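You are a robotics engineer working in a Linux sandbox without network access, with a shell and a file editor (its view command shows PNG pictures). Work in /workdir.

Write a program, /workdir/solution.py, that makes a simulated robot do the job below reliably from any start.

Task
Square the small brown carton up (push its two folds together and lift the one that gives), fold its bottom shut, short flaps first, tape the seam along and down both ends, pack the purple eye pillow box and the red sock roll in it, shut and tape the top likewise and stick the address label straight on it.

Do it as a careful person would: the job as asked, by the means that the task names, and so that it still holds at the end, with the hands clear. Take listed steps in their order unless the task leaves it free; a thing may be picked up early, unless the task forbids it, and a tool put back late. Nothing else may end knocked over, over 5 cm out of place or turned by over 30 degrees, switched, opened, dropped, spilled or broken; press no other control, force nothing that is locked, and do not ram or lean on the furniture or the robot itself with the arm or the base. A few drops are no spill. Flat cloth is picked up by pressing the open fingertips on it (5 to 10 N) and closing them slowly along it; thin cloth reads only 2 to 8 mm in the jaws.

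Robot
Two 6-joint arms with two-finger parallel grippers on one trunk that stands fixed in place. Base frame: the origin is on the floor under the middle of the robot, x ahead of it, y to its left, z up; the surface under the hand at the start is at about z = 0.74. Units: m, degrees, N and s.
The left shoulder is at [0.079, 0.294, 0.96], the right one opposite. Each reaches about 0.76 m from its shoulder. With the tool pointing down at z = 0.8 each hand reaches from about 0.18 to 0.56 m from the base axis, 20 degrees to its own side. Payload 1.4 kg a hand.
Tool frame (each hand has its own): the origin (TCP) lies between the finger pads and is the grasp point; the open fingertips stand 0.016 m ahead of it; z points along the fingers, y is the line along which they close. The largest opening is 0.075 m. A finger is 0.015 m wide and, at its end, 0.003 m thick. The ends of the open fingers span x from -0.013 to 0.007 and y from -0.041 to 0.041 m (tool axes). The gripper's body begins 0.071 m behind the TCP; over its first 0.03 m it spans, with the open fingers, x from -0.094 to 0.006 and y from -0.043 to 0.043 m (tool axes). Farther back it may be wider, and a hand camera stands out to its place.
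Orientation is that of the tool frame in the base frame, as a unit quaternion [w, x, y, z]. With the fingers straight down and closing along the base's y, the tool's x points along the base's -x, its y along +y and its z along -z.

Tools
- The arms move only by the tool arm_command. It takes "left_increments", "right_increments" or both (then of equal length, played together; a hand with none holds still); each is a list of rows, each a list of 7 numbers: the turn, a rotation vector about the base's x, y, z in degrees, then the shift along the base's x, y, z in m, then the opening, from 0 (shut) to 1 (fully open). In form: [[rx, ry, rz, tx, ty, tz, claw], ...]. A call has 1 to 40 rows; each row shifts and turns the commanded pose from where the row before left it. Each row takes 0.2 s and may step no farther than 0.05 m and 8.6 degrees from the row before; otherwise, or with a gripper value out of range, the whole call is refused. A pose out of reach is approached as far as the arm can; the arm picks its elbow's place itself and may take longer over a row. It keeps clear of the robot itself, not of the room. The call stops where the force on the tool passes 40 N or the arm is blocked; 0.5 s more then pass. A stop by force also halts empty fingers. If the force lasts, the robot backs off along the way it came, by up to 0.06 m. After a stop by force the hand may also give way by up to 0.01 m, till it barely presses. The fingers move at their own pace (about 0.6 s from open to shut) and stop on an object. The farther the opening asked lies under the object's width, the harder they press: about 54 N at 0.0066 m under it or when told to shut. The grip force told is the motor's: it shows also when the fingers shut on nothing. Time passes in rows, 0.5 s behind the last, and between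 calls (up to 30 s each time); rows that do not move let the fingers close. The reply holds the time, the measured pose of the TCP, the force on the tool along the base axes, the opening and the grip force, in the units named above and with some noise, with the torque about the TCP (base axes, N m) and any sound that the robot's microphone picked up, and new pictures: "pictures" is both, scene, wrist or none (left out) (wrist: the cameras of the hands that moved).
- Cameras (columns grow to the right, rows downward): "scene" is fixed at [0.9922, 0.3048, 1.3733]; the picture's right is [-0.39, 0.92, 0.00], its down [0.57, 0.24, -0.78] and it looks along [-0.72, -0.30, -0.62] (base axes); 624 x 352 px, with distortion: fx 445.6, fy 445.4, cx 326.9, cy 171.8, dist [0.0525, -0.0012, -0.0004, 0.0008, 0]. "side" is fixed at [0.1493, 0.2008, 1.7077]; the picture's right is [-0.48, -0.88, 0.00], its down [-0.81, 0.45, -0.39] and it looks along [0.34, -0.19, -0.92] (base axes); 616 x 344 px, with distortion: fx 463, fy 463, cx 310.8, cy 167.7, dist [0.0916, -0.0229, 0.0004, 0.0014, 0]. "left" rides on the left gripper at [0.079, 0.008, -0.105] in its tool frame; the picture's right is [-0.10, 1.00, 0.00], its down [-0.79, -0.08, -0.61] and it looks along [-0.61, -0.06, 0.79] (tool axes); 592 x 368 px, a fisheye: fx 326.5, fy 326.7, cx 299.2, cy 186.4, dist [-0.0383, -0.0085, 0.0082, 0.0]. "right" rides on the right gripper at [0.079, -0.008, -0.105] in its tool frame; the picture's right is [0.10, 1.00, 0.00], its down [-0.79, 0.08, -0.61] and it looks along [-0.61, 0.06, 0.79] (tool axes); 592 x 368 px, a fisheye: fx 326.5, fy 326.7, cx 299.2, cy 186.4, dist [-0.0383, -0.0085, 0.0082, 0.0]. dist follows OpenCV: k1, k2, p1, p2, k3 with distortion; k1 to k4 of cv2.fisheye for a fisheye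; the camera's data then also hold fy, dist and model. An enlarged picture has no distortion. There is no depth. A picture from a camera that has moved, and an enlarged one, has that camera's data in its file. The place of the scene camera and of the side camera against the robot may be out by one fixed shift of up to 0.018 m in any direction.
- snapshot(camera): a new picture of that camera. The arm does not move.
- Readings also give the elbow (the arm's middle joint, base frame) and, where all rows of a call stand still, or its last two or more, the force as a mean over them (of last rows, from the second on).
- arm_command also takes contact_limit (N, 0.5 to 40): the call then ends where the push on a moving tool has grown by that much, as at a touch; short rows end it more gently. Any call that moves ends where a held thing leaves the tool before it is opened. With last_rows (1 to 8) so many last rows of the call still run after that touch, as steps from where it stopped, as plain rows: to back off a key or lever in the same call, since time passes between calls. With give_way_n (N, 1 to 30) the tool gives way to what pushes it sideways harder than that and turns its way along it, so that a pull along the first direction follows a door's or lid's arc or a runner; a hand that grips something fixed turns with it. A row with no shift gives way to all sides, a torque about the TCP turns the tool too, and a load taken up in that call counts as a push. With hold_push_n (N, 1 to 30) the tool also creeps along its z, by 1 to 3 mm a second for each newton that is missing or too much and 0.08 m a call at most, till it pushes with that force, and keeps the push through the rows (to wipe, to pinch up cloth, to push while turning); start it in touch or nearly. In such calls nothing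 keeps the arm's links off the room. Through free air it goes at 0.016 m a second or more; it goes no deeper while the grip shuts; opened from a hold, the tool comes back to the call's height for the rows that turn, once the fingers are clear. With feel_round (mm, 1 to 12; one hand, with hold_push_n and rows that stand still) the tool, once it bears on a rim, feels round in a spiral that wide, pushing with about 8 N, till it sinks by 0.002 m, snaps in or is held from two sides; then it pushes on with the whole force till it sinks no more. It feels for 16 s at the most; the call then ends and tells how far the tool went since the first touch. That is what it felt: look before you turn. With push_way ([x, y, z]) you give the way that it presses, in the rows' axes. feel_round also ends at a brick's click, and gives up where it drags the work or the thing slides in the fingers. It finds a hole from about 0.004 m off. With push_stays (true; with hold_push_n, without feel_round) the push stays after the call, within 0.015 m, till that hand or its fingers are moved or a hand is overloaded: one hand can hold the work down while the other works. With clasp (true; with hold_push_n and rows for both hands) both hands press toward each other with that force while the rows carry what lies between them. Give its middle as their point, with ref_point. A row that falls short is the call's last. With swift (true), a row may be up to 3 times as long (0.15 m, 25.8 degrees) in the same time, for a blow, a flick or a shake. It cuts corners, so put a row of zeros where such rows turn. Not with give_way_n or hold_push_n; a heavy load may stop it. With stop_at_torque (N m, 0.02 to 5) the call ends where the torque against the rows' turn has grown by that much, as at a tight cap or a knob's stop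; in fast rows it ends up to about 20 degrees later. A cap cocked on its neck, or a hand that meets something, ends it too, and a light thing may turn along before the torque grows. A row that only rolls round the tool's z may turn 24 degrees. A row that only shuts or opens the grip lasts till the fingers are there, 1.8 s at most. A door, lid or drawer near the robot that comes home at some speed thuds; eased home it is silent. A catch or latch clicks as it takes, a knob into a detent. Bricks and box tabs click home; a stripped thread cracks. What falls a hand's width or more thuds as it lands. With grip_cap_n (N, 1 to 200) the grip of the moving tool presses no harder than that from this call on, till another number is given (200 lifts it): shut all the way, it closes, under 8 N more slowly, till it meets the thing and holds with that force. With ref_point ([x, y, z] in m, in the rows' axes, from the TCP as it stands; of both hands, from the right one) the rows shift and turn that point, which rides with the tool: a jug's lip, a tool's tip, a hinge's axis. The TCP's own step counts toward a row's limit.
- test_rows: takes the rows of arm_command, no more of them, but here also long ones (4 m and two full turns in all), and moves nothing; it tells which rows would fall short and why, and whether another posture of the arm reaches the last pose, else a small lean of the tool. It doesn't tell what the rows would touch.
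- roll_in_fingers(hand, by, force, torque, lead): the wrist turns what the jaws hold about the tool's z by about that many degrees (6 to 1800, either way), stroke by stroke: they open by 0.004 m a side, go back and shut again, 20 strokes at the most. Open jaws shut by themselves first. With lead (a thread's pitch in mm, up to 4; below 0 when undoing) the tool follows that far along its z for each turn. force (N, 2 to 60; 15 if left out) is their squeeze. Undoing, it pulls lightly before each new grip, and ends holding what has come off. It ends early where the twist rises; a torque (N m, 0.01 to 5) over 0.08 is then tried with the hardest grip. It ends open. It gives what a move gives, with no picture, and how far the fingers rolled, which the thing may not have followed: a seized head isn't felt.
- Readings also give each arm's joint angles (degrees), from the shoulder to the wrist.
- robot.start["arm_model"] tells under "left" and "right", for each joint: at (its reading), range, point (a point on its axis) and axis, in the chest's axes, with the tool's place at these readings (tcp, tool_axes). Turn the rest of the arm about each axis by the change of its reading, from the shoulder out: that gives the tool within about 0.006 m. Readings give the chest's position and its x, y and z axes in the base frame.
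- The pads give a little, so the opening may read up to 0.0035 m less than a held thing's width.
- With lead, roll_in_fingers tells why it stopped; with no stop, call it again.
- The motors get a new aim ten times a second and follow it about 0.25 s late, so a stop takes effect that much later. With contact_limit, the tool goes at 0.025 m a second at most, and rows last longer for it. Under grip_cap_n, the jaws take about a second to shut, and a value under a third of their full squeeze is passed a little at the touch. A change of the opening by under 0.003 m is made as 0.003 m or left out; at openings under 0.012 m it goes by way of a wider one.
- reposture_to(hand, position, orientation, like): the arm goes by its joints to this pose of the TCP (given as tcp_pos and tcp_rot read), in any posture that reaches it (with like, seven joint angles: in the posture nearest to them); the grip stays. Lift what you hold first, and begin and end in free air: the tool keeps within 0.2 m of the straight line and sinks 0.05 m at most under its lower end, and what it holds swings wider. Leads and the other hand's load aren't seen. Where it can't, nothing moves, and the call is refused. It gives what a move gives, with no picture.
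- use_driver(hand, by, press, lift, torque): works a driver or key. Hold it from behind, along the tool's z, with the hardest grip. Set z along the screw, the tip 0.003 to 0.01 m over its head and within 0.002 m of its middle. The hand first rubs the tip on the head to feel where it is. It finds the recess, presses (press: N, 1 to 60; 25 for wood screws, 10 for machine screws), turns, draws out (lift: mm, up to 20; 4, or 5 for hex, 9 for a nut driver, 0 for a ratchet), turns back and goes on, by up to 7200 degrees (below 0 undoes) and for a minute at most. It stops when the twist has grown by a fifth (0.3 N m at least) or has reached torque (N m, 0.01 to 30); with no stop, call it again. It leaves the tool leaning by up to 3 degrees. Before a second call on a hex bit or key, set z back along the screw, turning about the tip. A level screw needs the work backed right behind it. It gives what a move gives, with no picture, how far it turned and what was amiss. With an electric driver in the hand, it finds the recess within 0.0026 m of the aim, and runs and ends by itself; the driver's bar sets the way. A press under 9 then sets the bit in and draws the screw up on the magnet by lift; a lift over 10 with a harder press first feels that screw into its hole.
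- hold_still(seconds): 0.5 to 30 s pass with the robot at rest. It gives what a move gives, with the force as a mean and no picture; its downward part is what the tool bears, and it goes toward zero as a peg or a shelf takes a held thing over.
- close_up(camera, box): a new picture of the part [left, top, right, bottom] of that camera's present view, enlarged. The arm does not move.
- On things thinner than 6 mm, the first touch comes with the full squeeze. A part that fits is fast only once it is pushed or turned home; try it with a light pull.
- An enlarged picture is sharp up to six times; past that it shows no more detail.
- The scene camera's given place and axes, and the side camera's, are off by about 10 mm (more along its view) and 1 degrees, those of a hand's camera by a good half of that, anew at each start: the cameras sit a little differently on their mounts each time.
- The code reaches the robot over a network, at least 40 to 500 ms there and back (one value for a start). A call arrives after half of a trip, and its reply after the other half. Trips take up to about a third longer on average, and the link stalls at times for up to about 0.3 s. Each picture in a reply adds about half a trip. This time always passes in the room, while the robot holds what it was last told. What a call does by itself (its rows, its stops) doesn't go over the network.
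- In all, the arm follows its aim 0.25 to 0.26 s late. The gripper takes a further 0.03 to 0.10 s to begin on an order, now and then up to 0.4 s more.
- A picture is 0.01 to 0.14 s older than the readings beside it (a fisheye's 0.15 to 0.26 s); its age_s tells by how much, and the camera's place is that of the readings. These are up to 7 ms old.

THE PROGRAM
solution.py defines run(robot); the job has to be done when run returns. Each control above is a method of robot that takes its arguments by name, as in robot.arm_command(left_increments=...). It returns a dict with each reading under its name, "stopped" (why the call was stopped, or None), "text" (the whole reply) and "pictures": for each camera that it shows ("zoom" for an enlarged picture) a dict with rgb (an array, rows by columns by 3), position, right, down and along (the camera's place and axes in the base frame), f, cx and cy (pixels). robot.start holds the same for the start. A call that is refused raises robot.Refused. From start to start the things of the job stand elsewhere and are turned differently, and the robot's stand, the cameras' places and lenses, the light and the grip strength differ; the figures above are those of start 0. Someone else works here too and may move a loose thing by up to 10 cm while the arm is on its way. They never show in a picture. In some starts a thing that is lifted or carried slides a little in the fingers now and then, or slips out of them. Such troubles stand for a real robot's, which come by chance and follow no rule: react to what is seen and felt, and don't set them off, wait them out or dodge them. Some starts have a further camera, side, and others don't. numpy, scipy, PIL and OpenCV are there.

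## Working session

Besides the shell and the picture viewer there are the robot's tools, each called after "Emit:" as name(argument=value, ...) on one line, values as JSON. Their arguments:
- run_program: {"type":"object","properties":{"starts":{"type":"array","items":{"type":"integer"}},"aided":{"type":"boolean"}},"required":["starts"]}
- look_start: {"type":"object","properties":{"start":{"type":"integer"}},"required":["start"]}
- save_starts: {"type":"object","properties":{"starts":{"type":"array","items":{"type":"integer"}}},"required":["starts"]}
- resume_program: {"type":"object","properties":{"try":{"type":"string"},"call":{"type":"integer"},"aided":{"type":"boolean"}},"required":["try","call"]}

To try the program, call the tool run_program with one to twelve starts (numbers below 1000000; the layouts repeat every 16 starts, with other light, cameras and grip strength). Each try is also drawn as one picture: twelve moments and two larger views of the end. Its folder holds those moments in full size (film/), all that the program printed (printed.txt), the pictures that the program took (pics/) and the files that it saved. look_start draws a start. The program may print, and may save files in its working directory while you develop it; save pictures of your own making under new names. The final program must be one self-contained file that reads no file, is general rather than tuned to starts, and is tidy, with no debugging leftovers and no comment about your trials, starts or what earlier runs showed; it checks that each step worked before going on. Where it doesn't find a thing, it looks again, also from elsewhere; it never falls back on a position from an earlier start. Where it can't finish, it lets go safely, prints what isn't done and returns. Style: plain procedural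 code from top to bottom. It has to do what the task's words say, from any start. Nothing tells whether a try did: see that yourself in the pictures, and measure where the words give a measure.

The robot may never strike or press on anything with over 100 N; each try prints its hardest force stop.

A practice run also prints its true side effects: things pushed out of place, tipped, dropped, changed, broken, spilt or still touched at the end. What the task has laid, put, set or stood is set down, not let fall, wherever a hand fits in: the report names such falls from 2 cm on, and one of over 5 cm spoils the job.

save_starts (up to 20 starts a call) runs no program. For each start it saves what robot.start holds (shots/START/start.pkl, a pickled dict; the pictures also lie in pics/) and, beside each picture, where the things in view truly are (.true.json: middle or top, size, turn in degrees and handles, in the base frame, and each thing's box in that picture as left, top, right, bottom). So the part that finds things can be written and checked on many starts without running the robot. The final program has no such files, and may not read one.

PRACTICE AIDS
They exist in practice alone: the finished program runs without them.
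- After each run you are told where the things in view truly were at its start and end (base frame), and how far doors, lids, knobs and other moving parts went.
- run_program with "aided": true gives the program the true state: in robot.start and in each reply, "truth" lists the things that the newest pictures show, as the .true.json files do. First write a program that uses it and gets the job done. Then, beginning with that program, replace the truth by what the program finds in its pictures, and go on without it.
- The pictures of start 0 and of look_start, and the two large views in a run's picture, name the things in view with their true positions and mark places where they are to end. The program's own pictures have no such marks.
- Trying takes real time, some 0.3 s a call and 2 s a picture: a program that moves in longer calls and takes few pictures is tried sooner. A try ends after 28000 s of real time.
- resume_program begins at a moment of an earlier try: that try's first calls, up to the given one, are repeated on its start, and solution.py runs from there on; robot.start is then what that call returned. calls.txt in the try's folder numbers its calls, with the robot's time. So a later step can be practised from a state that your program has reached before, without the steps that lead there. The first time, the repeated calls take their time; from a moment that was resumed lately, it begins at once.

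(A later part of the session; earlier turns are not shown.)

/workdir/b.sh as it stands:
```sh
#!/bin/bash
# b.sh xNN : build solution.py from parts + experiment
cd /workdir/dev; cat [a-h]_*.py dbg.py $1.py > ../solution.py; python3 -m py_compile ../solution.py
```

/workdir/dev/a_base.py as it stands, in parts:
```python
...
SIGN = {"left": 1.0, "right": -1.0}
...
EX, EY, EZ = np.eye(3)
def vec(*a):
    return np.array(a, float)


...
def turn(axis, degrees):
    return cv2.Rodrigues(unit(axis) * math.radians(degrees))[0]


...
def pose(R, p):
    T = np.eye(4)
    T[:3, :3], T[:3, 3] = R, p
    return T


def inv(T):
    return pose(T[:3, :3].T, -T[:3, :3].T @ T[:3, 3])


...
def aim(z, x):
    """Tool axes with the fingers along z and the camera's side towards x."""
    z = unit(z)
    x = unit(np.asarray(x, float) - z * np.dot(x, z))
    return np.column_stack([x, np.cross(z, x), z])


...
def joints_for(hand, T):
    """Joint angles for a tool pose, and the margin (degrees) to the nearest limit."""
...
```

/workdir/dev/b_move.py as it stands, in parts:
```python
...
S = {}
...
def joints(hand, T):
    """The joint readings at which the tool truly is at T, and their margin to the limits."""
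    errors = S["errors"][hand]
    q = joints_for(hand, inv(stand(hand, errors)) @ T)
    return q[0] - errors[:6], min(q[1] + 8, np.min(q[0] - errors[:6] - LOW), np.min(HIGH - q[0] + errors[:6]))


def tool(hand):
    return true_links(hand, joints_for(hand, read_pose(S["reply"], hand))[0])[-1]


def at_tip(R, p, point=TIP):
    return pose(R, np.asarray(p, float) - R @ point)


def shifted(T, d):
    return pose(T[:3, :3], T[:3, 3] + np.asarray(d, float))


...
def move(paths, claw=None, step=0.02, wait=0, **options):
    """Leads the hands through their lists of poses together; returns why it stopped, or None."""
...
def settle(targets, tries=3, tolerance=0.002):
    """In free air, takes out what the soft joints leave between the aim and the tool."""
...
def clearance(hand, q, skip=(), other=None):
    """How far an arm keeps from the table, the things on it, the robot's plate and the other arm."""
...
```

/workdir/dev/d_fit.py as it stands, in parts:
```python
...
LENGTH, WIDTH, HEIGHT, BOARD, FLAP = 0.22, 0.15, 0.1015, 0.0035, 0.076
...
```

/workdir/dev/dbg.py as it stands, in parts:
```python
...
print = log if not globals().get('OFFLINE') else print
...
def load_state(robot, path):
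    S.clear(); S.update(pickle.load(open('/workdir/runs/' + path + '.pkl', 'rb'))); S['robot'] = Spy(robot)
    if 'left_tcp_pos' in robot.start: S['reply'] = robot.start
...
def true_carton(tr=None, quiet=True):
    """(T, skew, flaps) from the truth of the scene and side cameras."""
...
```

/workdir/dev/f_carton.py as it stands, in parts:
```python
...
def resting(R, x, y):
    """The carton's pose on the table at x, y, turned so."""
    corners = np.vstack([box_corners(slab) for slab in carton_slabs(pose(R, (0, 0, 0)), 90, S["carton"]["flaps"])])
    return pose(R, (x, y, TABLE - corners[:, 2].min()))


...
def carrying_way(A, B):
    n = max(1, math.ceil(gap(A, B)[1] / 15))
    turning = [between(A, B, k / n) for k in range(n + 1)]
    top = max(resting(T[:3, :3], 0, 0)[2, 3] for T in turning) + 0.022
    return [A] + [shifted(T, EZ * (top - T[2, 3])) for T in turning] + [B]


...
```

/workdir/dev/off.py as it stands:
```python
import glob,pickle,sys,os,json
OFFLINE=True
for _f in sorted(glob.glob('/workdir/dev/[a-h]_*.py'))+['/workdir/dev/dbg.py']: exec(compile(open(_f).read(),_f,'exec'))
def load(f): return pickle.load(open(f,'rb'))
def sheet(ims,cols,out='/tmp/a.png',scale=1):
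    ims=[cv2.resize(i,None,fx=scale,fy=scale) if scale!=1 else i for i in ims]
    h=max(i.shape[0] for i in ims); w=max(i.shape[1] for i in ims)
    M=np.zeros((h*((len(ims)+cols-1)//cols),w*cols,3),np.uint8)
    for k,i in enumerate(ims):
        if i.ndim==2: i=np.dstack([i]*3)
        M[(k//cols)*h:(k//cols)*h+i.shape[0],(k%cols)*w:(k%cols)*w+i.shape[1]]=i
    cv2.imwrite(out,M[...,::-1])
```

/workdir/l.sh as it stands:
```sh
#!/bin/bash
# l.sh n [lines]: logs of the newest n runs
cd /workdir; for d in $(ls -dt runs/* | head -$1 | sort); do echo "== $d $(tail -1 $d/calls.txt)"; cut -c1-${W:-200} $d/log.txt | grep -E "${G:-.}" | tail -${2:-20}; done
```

```bash
cd /workdir; W=230 ./l.sh 1 30
```

```text
== runs/027_start0 135 223.4 s snapshot
sq 0.016 z 0.819 pitch -0 yaw -1 roll -0 sk 91 l [112  53  -9 111   3 -26] e[13 16  0] F[-2  8  2] r [-110    7  -28 -110   53   -2] e[  9 -11   0] F[-1 -8  2]
-0.01 z 0.819 pitch 0 yaw -1 roll 0 sk 91 l [113  39 -11 111 -11 -29] e[13 16 -4] F[-1  7  3] r [-109    6  -28 -110   52   -3] e[ 10 -10   9] F[-2 -7  6]
-0.02 z 0.819 pitch -0 yaw -2 roll -0 sk 91 l [113  29 -12 112 -21 -30] e[14 17 -4] F[1 7 2] r [-109    1  -27 -110   48   -3] e[ 12 -10  14] F[-3 -6  6]
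-0.03 z 0.819 pitch -0 yaw -2 roll 0 sk 92 l [113  19 -13 111 -31 -31] e[14 17 -4] F[0 9 4] r [-109   -6  -26 -110   41   -3] e[12 -9 17] F[-2 -9  8]
sq 0.026 z 0.819 pitch 0 yaw -3 roll -0 sk 91 l [112  51 -23 110   1 -41] e[19 26 -1] F[ 0 11  0] r [-109    8  -42 -108   54  -16] e[  9 -18   1] F[  0 -11   1]
-0.01 z 0.819 pitch -0 yaw -3 roll -0 sk 91 l [112  43 -24 111  -7 -42] e[19 26  0] F[-1 11  3] r [-108    7  -43 -108   54  -18] e[  9 -17  10] F[ -2 -11   6]
-0.02 z 0.819 pitch -0 yaw -4 roll -0 sk 92 l [114  32 -26 112 -18 -43] e[20 28 -1] F[ 0 10  1] r [-107    7  -43 -107   53  -19] e[  9 -16  20] F[ -4 -11   6]
-0.03 z 0.818 pitch 0 yaw -4 roll -0 sk 93 l [114  22 -29 111 -28 -47] e[21 28 -1] F[1 9 3] r [-107    3  -42 -107   50  -19] e[ 10 -15  25] F[ -2 -11   8]
sq z 0.819 pitch -0 yaw -3 roll -0 sk 91 l [112  54 -37 111   4 -54] e[19 25  1] F[ 0 10  2] r [-108    8  -57 -108   53  -30] e[  9 -18   0] F[  0 -10   2]
0.02 z 0.825 pitch 0 yaw -2 roll -3 sk 87 l [102  71 -37 104  20 -54] e[20 25 -2] F[ 1 10 -4] r [-114    8  -57 -117   54  -30] e[ 11 -18  -6] F[ 2 -9 -4]
0.035 z 0.834 pitch -1 yaw -1 roll -8 sk 81 l [ 85  84 -34  92  34 -52] e[20 24 -2] F[ 0 10 -1] r [-123    7  -57 -130   52  -30] e[ 12 -17  -2] F[ 3 -8 -2]
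wait z 0.835 pitch -1 yaw -1 roll -8 sk 81 l [ 85  84 -34  92  34 -52] e[20 24 -2] F[ 0 10 -1] r [-123    7  -57 -130   52  -30] e[ 12 -17  -2] F[ 3 -8 -2]
wait z 0.835 pitch -1 yaw -1 roll -9 sk 81 l [ 85  84 -34  92  34 -52] e[20 24 -2] F[ 0 10 -1] r [-123    6  -57 -130   52  -31] e[ 12 -17  -2] F[ 3 -8 -2]
wait z 0.835 pitch -1 yaw -1 roll -9 sk 81 l [ 85  84 -34  92  34 -52] e[20 24 -2] F[ 0 10 -1] r [-123    6  -57 -130   51  -30] e[ 12 -17  -2] F[ 3 -8 -2]
0.06 z 0.854 pitch -1 yaw 0 roll -12 sk 76 l [ 73  81 -31  83  33 -51] e[ 15  22 -13] F[ 1  8 -6] r [-129    5  -57 -140   49  -30] e[ 13 -16  -1] F[ 1 -8 -2]
0.085 z 0.877 pitch -0 yaw 1 roll -12 sk 76 l [ 72  80 -31  82  32 -51] e[ 13  22 -15] F[ 1 10 -8] r [-130    5  -57 -141   49  -31] e[ 10 -17  -2] F[-1 -8 -2]
wait z 0.878 pitch -0 yaw 1 roll -12 sk 76 l [ 71  80 -31  82  32 -51] e[ 13  22 -15] F[ 1 10 -8] r [-131    4  -57 -142   48  -31] e[ 10 -17  -2] F[-1 -8 -2]
wait z 0.878 pitch -0 yaw 1 roll -12 sk 76 l [ 71  80 -31  82  32 -51] e[ 13  22 -15] F[ 1 10 -8] r [-130    3  -58 -142   47  -31] e[ 10 -17  -2] F[-1 -8 -2]
wait z 0.878 pitch -0 yaw 1 roll -12 sk 75 l [ 71  80 -31  82  32 -51] e[ 13  22 -15] F[ 1 10 -8] r [-131    3  -58 -142   47  -31] e[ 10 -17  -2] F[-1 -8 -2]
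```

```bash
cd /workdir; cat > dev/x20.py <<'EOF'
def grip(hand,spin,lean,side,cant=0,y=0.025):
    outward=EX*SIGN[hand]; along=turn(outward,spin*SIGN[hand])@EZ; c,s=math.cos(math.radians(lean)),math.sin(math.radians(lean))
    R=aim(along*s-outward*c,-side*(outward*s+along*c)); R=turn(along,cant)@R
    return at_tip(R,outward*(LENGTH/2+BOARD)+(0,y,0),vec(0.007*side,0,0.015))
def run(robot):
    load_state(robot,'025_start0/state'); G=dict(S['goal'])
    for h in SIGN: print(h,(inv(S['carton']['T'])@G[h])[:3,2])
    def at(i,z,y=0): return {h:shifted(G[h],(0,y-SIGN[h]*(0.012+i),z)) for h in SIGN}
    move(at(0.012,0),step=0.006); move(at(0.012,0,-0.055),step=0.006); move(at(-0.015,0,-0.055),step=0.006)
    for var in ((30,30,1,0,.7),(30,20,1,0,.7),(30,10,1,0,.7),(30,30,1,8,.7),(30,30,1,-8,.7),(30,30,1,0,0),(30,42,1,0,.7)):
        T=true_carton()['T']
        G={h:T@shifted(grip(h,*var[:4]),0.015*EX*SIGN[h]) for h in SIGN}
        if min(joints(h,G[h])[1] for h in SIGN)<5: print(var,'no'); continue
        move(G,{h:var[4] for h in SIGN},step=0.012); settle(G)
        move(at(0.022,0),step=0.006,wait=1); a={h:tool(h)[2,3] for h in SIGN}
        move(at(0.022,-0.02),step=0.005,wait=1)
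        print(var,[(h,'slid %.0f'%((a[h]-tool(h)[2,3])*1000),np.round(S['reply'][h+'_wrist_force']).astype(int).tolist()) for h in SIGN])
        move(at(-0.015,-0.01),step=0.008)
EOF
./b.sh x20
```

```text
(no output)
```

Emit:
resume_program(try="025_start0", call=73, aided=true)

```text
start 0: the program crashed; ended at 177 s after 27 calls; force stops 1, the hardest at 42 N; side effects: mail carton right is still touched; mail carton left is still touched; mail label feed is still touched; picture: runs/028_start0/film.png
truly, at the start (base frame, m): small brown carton middle [0.44, 0.015, 0.742], turned -90.0 degrees; purple eye pillow box middle [0.338, 0.28, 0.758], turned -84.0 degrees; small brown carton inside top [0.395, 0.015, 0.818], turned -90.0 degrees; red sock roll middle [0.37, -0.32, 0.76], turned -86.0 degrees; address label middle [0.52, 0.305, 0.815], turned -90.0 degrees; small brown carton back bottom flap middle [0.351, -0.135, 0.751], turned to 0.0 degrees (shut 90.0, open 0.0); small brown carton back wall middle [0.44, -0.135, 0.751], turned to 178.0 degrees (shut 90.0, open 0.0); small brown carton front bottom flap middle [0.351, 0.015, 0.742], turned to 0.0 degrees (shut 90.0, open 0.0); small brown carton left bottom flap middle [0.355, 0.05, 0.748], turned to 0.0 degrees (shut 90.0, open 0.0); small brown carton left wall middle [0.44, 0.05, 0.748], turned to 2.0 degrees (shut 90.0, open 0.0); label feeder middle [0.546, 0.305, 0.777], turned -90.0 degrees; small brown carton back top flap middle [0.529, -0.135, 0.751], turned to 0.0 degrees (shut 90.0, open 0.0); small brown carton right top flap middle [0.525, -0.17, 0.744], turned to -0.0 degrees (shut 90.0, open 0.0); small brown carton left top flap middle [0.525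, 0.05, 0.748], turned to 0.0 degrees (shut 90.0, open 0.0); small brown carton front top flap middle [0.529, 0.015, 0.742], turned to 0.0 degrees (shut 90.0, open 0.0); red tape gun middle [0.459, -0.448, 0.769], turned 5.0 degrees
truly, at the end (base frame, m): small brown carton middle [0.463, -0.021, 0.742], turned -92.0 degrees; purple eye pillow box middle [0.338, 0.28, 0.758], turned -84.0 degrees; red sock roll middle [0.37, -0.32, 0.76], turned -86.0 degrees; address label middle [0.522, 0.304, 0.815], turned -89.0 degrees; small brown carton right wall middle [0.459, -0.134, 0.819], turned to 89.5 degrees (shut 90.0, open 0.0); small brown carton left wall middle [0.467, 0.09, 0.819], turned to 89.5 degrees (shut 90.0, open 0.0); small brown carton left top flap middle [0.552, 0.086, 0.819], turned to 1.3 degrees (shut 90.0, open 0.0); small brown carton right top flap middle [0.543, -0.137, 0.818], turned to -0.0 degrees (shut 90.0, open 0.0); small brown carton right bottom flap middle [0.374, -0.131, 0.818], turned to -0.0 degrees (shut 90.0, open 0.0); small brown carton left bottom flap middle [0.382, 0.093, 0.819], turned to -0.0 degrees (shut 90.0, open 0.0); small brown carton back wall middle [0.463, -0.023, 0.895], turned to 90.5 degrees (shut 90.0, open 0.0); small brown carton back top flap middle [0.552, -0.026, 0.895], turned to 0.0 degrees (shut 90.0, open 0.0); small brown carton back bottom flap middle [0.374, -0.019, 0.895], turned to 0.0 degrees (shut 90.0, open 0.0); small brown carton front top flap middle [0.552, -0.025, 0.742], turned to 0.0 degrees (shut 90.0, open 0.0); small brown carton front bottom flap middle [0.374, -0.018, 0.742], turned to 0.3 degrees (shut 90.0, open 0.0); label feeder middle [0.548, 0.304, 0.777], turned -89.0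 degrees
truly, parts that move: small brown carton back bottom flap turns from 90 (shut) to 0 (open) degrees: 0 at the start, 0 to 0 on the way, 0 at the end; small brown carton back wall turns from 90 (shut) to 0 (open) degrees: 178 at the start, 89.2 to 178 on the way, 90.5 at the end; small brown carton front bottom flap turns from 90 (shut) to 0 (open) degrees: 0 at the start, 0 to 0.3 on the way, 0.3 at the end; small brown carton left bottom flap turns from 90 (shut) to 0 (open) degrees: 0 at the start, 0 to 0 on the way, -0 at the end; small brown carton left wall turns from 90 (shut) to 0 (open) degrees: 2 at the start, 2 to 90.9 on the way, 89.5 at the end; small brown carton back top flap turns from 90 (shut) to 0 (open) degrees: 0 at the start, 0 to 0 on the way, 0 at the end; small brown carton right top flap turns from 90 (shut) to 0 (open) degrees: -0 at the start, -0 to -0 on the way, -0 at the end; small brown carton left top flap turns from 90 (shut) to 0 (open) degrees: 0 at the start, 0 to 1.3 on the way, 1.3 at the end
Traceback (most recent call last):
  File "solution.py", line 1149, in run
    move(at(0.022,-0.02),step=0.005,wait=1)
    ~~~~^^^^^^^^^^^^^^^^^^^^^^^^^^^^^^^^^^^
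  File "solution.py", line 190, in move
    raise Trouble("a move was stopped: " + S["reply"]["stopped"][:120])
<run_path>.Trouble: a move was stopped: stopped in row 4 (left hand): the force on the tool passed its limit at 42 N (the readings are from after the stop); the
```

```bash
cd /workdir; W=230 ./l.sh 1 30
```

```text
== runs/028_start0 100 176.6 s arm_command
left [-0.766  -0.2198  0.604 ]
right [ 0.866 -0.25   0.433]
(30, 30, 1, 0, 0.7) [('left', 'slid 5', [-4, 8, 7]), ('right', 'slid 8', [-2, -8, 7])]
  ! 18 166.5 the left wrist leant on something, up to 6 N
(30, 20, 1, 0, 0.7) [('left', 'slid 2', [-3, 10, 8]), ('right', 'slid 6', [-2, -8, 7])]
  ! 19 168.2 the left wrist leant on something, up to 8 N
  ! 22 170.4 the left wrist leant on something, up to 14 N
  ! 27 176.6 stopped in row 4 (left hand): the force on the tool passed its limit at 42 N (the readings are from after the stop); the commanded pose is now the measured one
```

```bash
cd /workdir
cat > dev/t13.py <<'EOF'
from off import *
class R_: start={}
load_state(R_,'019_start0/state')
S['errors']={h:np.zeros(18) for h in SIGN}; S['things']={}; S['claw']={h:0.3 for h in SIGN}
def best(way,hand):
    out=[]
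    for th in range(-10,55,5):
      for side in (1,-1):
        for yg in (-0.02,0.02):
            z=EZ*math.cos(math.radians(th))-EY*math.sin(math.radians(th))
            K=pose(aim(z,-EY*side),(SIGN[hand]*0.1118,yg,-0.047-0.05))
            m=min(joints_for(hand,T@K)[1] for T in way)
            out.append((round(m),th,side,yg,K))
    out.sort(key=lambda o:-o[0])
    return [o[:4]+(round(1000*min(clearance(hand,joints_for(hand,T@o[4])[0],('arm',)) for T in way)),) for o in out[:2]]
for x0,x1,y in ((0.36,0.36,0),(0.40,0.36,0),(0.44,0.40,0),(0.48,0.40,0),(0.5,0.46,0),(0.55,0.49,0),(0.44,0.40,0.1),(0.55,0.49,0.1)):
  for yaw0,yaw1 in ((0,0),(20,0),(0,25),(0,45)):
    A=resting(turn(EZ,yaw0)@np.column_stack([EY,EZ,EX]),x0,y)
    B=resting(turn(EZ,yaw1)@np.column_stack([EY,EX,-EZ]),x1,y)
    way=carrying_way(A,B)
    print(x0,x1,y,yaw0,yaw1,best(way,'left'),best(way,'right'))
EOF
cd dev; python3 t13.py
```

```text
0.36 0.36 0 0 0 [(-10, 10, 1, -0.02, -62), (-12, 5, 1, 0.02, -55)] [(-10, 10, 1, -0.02, -62), (-12, 5, 1, 0.02, -55)]
0.36 0.36 0 20 0 [(-18, 15, 1, -0.02, -68), (-24, 20, 1, -0.02, -62)] [(-24, 20, 1, -0.02, -28), (-32, 25, 1, -0.02, -9)]
0.36 0.36 0 0 25 [(-2, 10, 1, -0.02, -62), (-4, 15, -1, -0.02, -54)] [(-24, 5, 1, -0.02, -67), (-31, 10, 1, -0.02, -62)]
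0.36 0.36 0 0 45 [(3, 10, 1, -0.02, -62), (2, 15, 1, -0.02, -57)] [(-49, 5, 1, -0.02, -67), (-53, 0, 1, -0.02, -62)]
0.4 0.36 0 0 0 [(-10, 10, 1, -0.02, -53), (-16, 15, 1, -0.02, -30)] [(-10, 10, 1, -0.02, -53), (-16, 15, 1, -0.02, -30)]
0.4 0.36 0 20 0 [(-12, 10, 1, -0.02, -47), (-18, 15, 1, -0.02, -40)] [(-24, 20, 1, -0.02, -11), (-25, 10, 1, 0.02, -23)]
0.4 0.36 0 0 25 [(-5, 10, 1, 0.02, -24), (-5, 15, 1, -0.02, -30)] [(-30, 5, 1, -0.02, -59), (-31, 10, 1, -0.02, -53)]
0.4 0.36 0 0 45 [(2, 15, 1, -0.02, -30), (2, 20, 1, -0.02, -11)] [(-49, 0, 1, -0.02, -49), (-49, 5, 1, -0.02, -59)]
0.44 0.4 0 0 0 [(-20, 10, 1, -0.02, -25), (-26, 5, 1, 0.02, -30)] [(-20, 10, 1, -0.02, -25), (-26, 5, 1, 0.02, -30)]
0.44 0.4 0 20 0 [(-14, 5, 1, -0.02, -37), (-24, 10, 1, -0.02, -25)] [(-27, 10, 1, -0.02, -25), (-30, 5, 1, 0.02, 0)]
0.44 0.4 0 0 25 [(-10, 15, 1, -0.02, -17), (-12, 10, 1, -0.02, -25)] [(-43, 0, 1, -0.02, -47), (-43, 5, 1, -0.02, -37)]
0.44 0.4 0 0 45 [(-1, 15, 1, -0.02, -17), (-1, 20, 1, -0.02, -1)] [(-56, -5, 1, -0.02, -58), (-59, 15, -1, -0.02, -24)]
0.48 0.4 0 0 0 [(-20, 10, 1, -0.02, -25), (-22, 5, 1, -0.02, -37)] [(-20, 10, 1, -0.02, -25), (-22, 5, 1, -0.02, -37)]
0.48 0.4 0 20 0 [(-14, 5, 1, -0.02, -37), (-17, 0, 1, -0.02, -47)] [(-24, 10, 1, -0.02, -25), (-28, 5, 1, -0.02, -37)]
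0.48 0.4 0 0 25 [(-8, 10, 1, -0.02, -25), (-10, 15, 1, -0.02, -13)] [(-35, 0, 1, -0.02, -47), (-43, 5, 1, -0.02, -37)]
0.48 0.4 0 0 45 [(-1, 15, 1, -0.02, -13), (-1, 20, 1, -0.02, -1)] [(-48, -5, 1, -0.02, -58), (-56, -10, 1, -0.02, -67)]
0.5 0.46 0 0 0 [(-31, 0, 1, -0.02, -47), (-41, 20, -1, -0.02, -11)] [(-31, 0, 1, -0.02, -47), (-41, 20, -1, -0.02, -11)]
0.5 0.46 0 20 0 [(-32, 0, 1, -0.02, -47), (-34, 5, -1, -0.02, -36)] [(-33, 0, 1, -0.02, -47), (-41, -5, 1, -0.02, -58)]
0.5 0.46 0 0 25 [(-19, 5, 1, -0.02, -37), (-22, 10, 1, -0.02, -25)] [(-52, -10, 1, -0.02, -67), (-58, -5, 1, -0.02, -58)]
0.5 0.46 0 0 45 [(-8, 10, 1, -0.02, -25), (-9, 15, 1, -0.02, -13)] [(-60, 5, -1, -0.02, -36), (-61, -10, -1, 0.02, -34)]
0.55 0.49 0 0 0 [(-37, -5, 1, -0.02, -58), (-41, -10, 1, -0.02, -67)] [(-37, -5, 1, -0.02, -58), (-41, -10, 1, -0.02, -67)]
0.55 0.49 0 20 0 [(-37, 10, -1, -0.02, -28), (-38, 15, -1, -0.02, -20)] [(-37, -10, 1, -0.02, -67), (-40, -5, 1, -0.02, -58)]
0.55 0.49 0 0 25 [(-23, 0, 1, -0.02, -47), (-27, 5, 1, -0.02, -37)] [(-60, 5, -1, -0.02, -36), (-61, -10, -1, -0.02, -72)]
0.55 0.49 0 0 45 [(-14, 5, 1, -0.02, -37), (-16, 10, 1, -0.02, -25)] [(-60, -10, -1, -0.02, -72), (-60, -10, -1, 0.02, -32)]
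0.44 0.4 0.1 0 0 [(-26, 20, 1, -0.02, -21), (-33, 15, 1, -0.02, -37)] [(-28, 0, 1, -0.02, -47), (-34, 15, -1, -0.02, -21)]
0.44 0.4 0.1 20 0 [(-7, 5, 1, -0.02, -43), (-13, 10, 1, -0.02, -26)] [(-32, 0, 1, -0.02, -47), (-38, -5, 1, -0.02, -58)]
0.44 0.4 0.1 0 25 [(-14, 15, 1, 0.02, -5), (-14, 20, 1, -0.02, -21)] [(-49, -10, 1, -0.02, -67), (-49, 10, -1, -0.02, -28)]
0.44 0.4 0.1 0 45 [(-6, 25, 1, -0.02, 0), (-8, 20, 1, 0.02, 16)] [(-60, -5, -1, -0.02, -58), (-60, -5, -1, 0.02, -19)]
0.55 0.49 0.1 0 0 [(-36, 0, 1, -0.02, -47), (-42, 5, 1, -0.02, -37)] [(-55, -10, -1, -0.02, -76), (-56, -10, -1, 0.02, -36)]
0.55 0.49 0.1 20 0 [(-30, 0, 1, -0.02, -47), (-41, -5, 1, -0.02, -58)] [(-59, -10, -1, -0.02, -69), (-59, -10, -1, 0.02, -29)]
0.55 0.49 0.1 0 25 [(-25, 5, 1, -0.02, -37), (-25, 10, 1, -0.02, -25)] [(-56, -5, -1, -0.02, -52), (-61, -10, -1, -0.02, -76)]
0.55 0.49 0.1 0 45 [(-13, 15, 1, -0.02, -13), (-14, 10, 1, -0.02, -25)] [(-61, -10, -1, -0.02, -76), (-80, -5, -1, -0.02, -52)]
```

```bash
cd /workdir; ls; ls dev; wc -l dev/*.py
```

```text
__pycache__
b.sh
dev
l.sh
mont.py
pics
runs
shots
solution.py
start0
v.sh
a_base.py
b_move.py
c_cam.py
d_fit.py
dbg.py
e_cal.py
f_carton.py
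kin.py
off.py
t1.py
t10.py
t11.py
t12.py
t13.py
t2.py
t3.py
t4.py
t5.py
t6.py
t7.py
t8.py
t9.py
t_grid.py
t_kin.py
x01.py
x02.py
x03.py
x04.py
x05.py
x06.py
x07.py
x08.py
x09.py
x10.py
x11.py
x12.py
x13.py
x14.py
x15.py
x16.py
x17.py
x18.py
x19.py
x20.py
    99 dev/a_base.py
   228 dev/b_move.py
    49 dev/c_cam.py
   195 dev/d_fit.py
   128 dev/dbg.py
   243 dev/e_cal.py
   191 dev/f_carton.py
    18 dev/kin.py
    12 dev/off.py
    11 dev/t1.py
    12 dev/t10.py
    22 dev/t11.py
    25 dev/t12.py
    21 dev/t13.py
    35 dev/t2.py
    34 dev/t3.py
    25 dev/t4.py
    13 dev/t5.py
    39 dev/t6.py
    50 dev/t7.py
    18 dev/t8.py
    38 dev/t9.py
    15 dev/t_grid.py
    11 dev/t_kin.py
    34 dev/x01.py
    14 dev/x02.py
    27 dev/x03.py
    33 dev/x04.py
     9 dev/x05.py
    24 dev/x06.py
    32 dev/x07.py
    34 dev/x08.py
    13 dev/x09.py
    42 dev/x10.py
    15 dev/x11.py
    12 dev/x12.py
     7 dev/x13.py
    22 dev/x14.py
    13 dev/x15.py
     3 dev/x16.py
    20 dev/x17.py
     6 dev/x18.py
    23 dev/x19.py
    18 dev/x20.py
  1933 total
```

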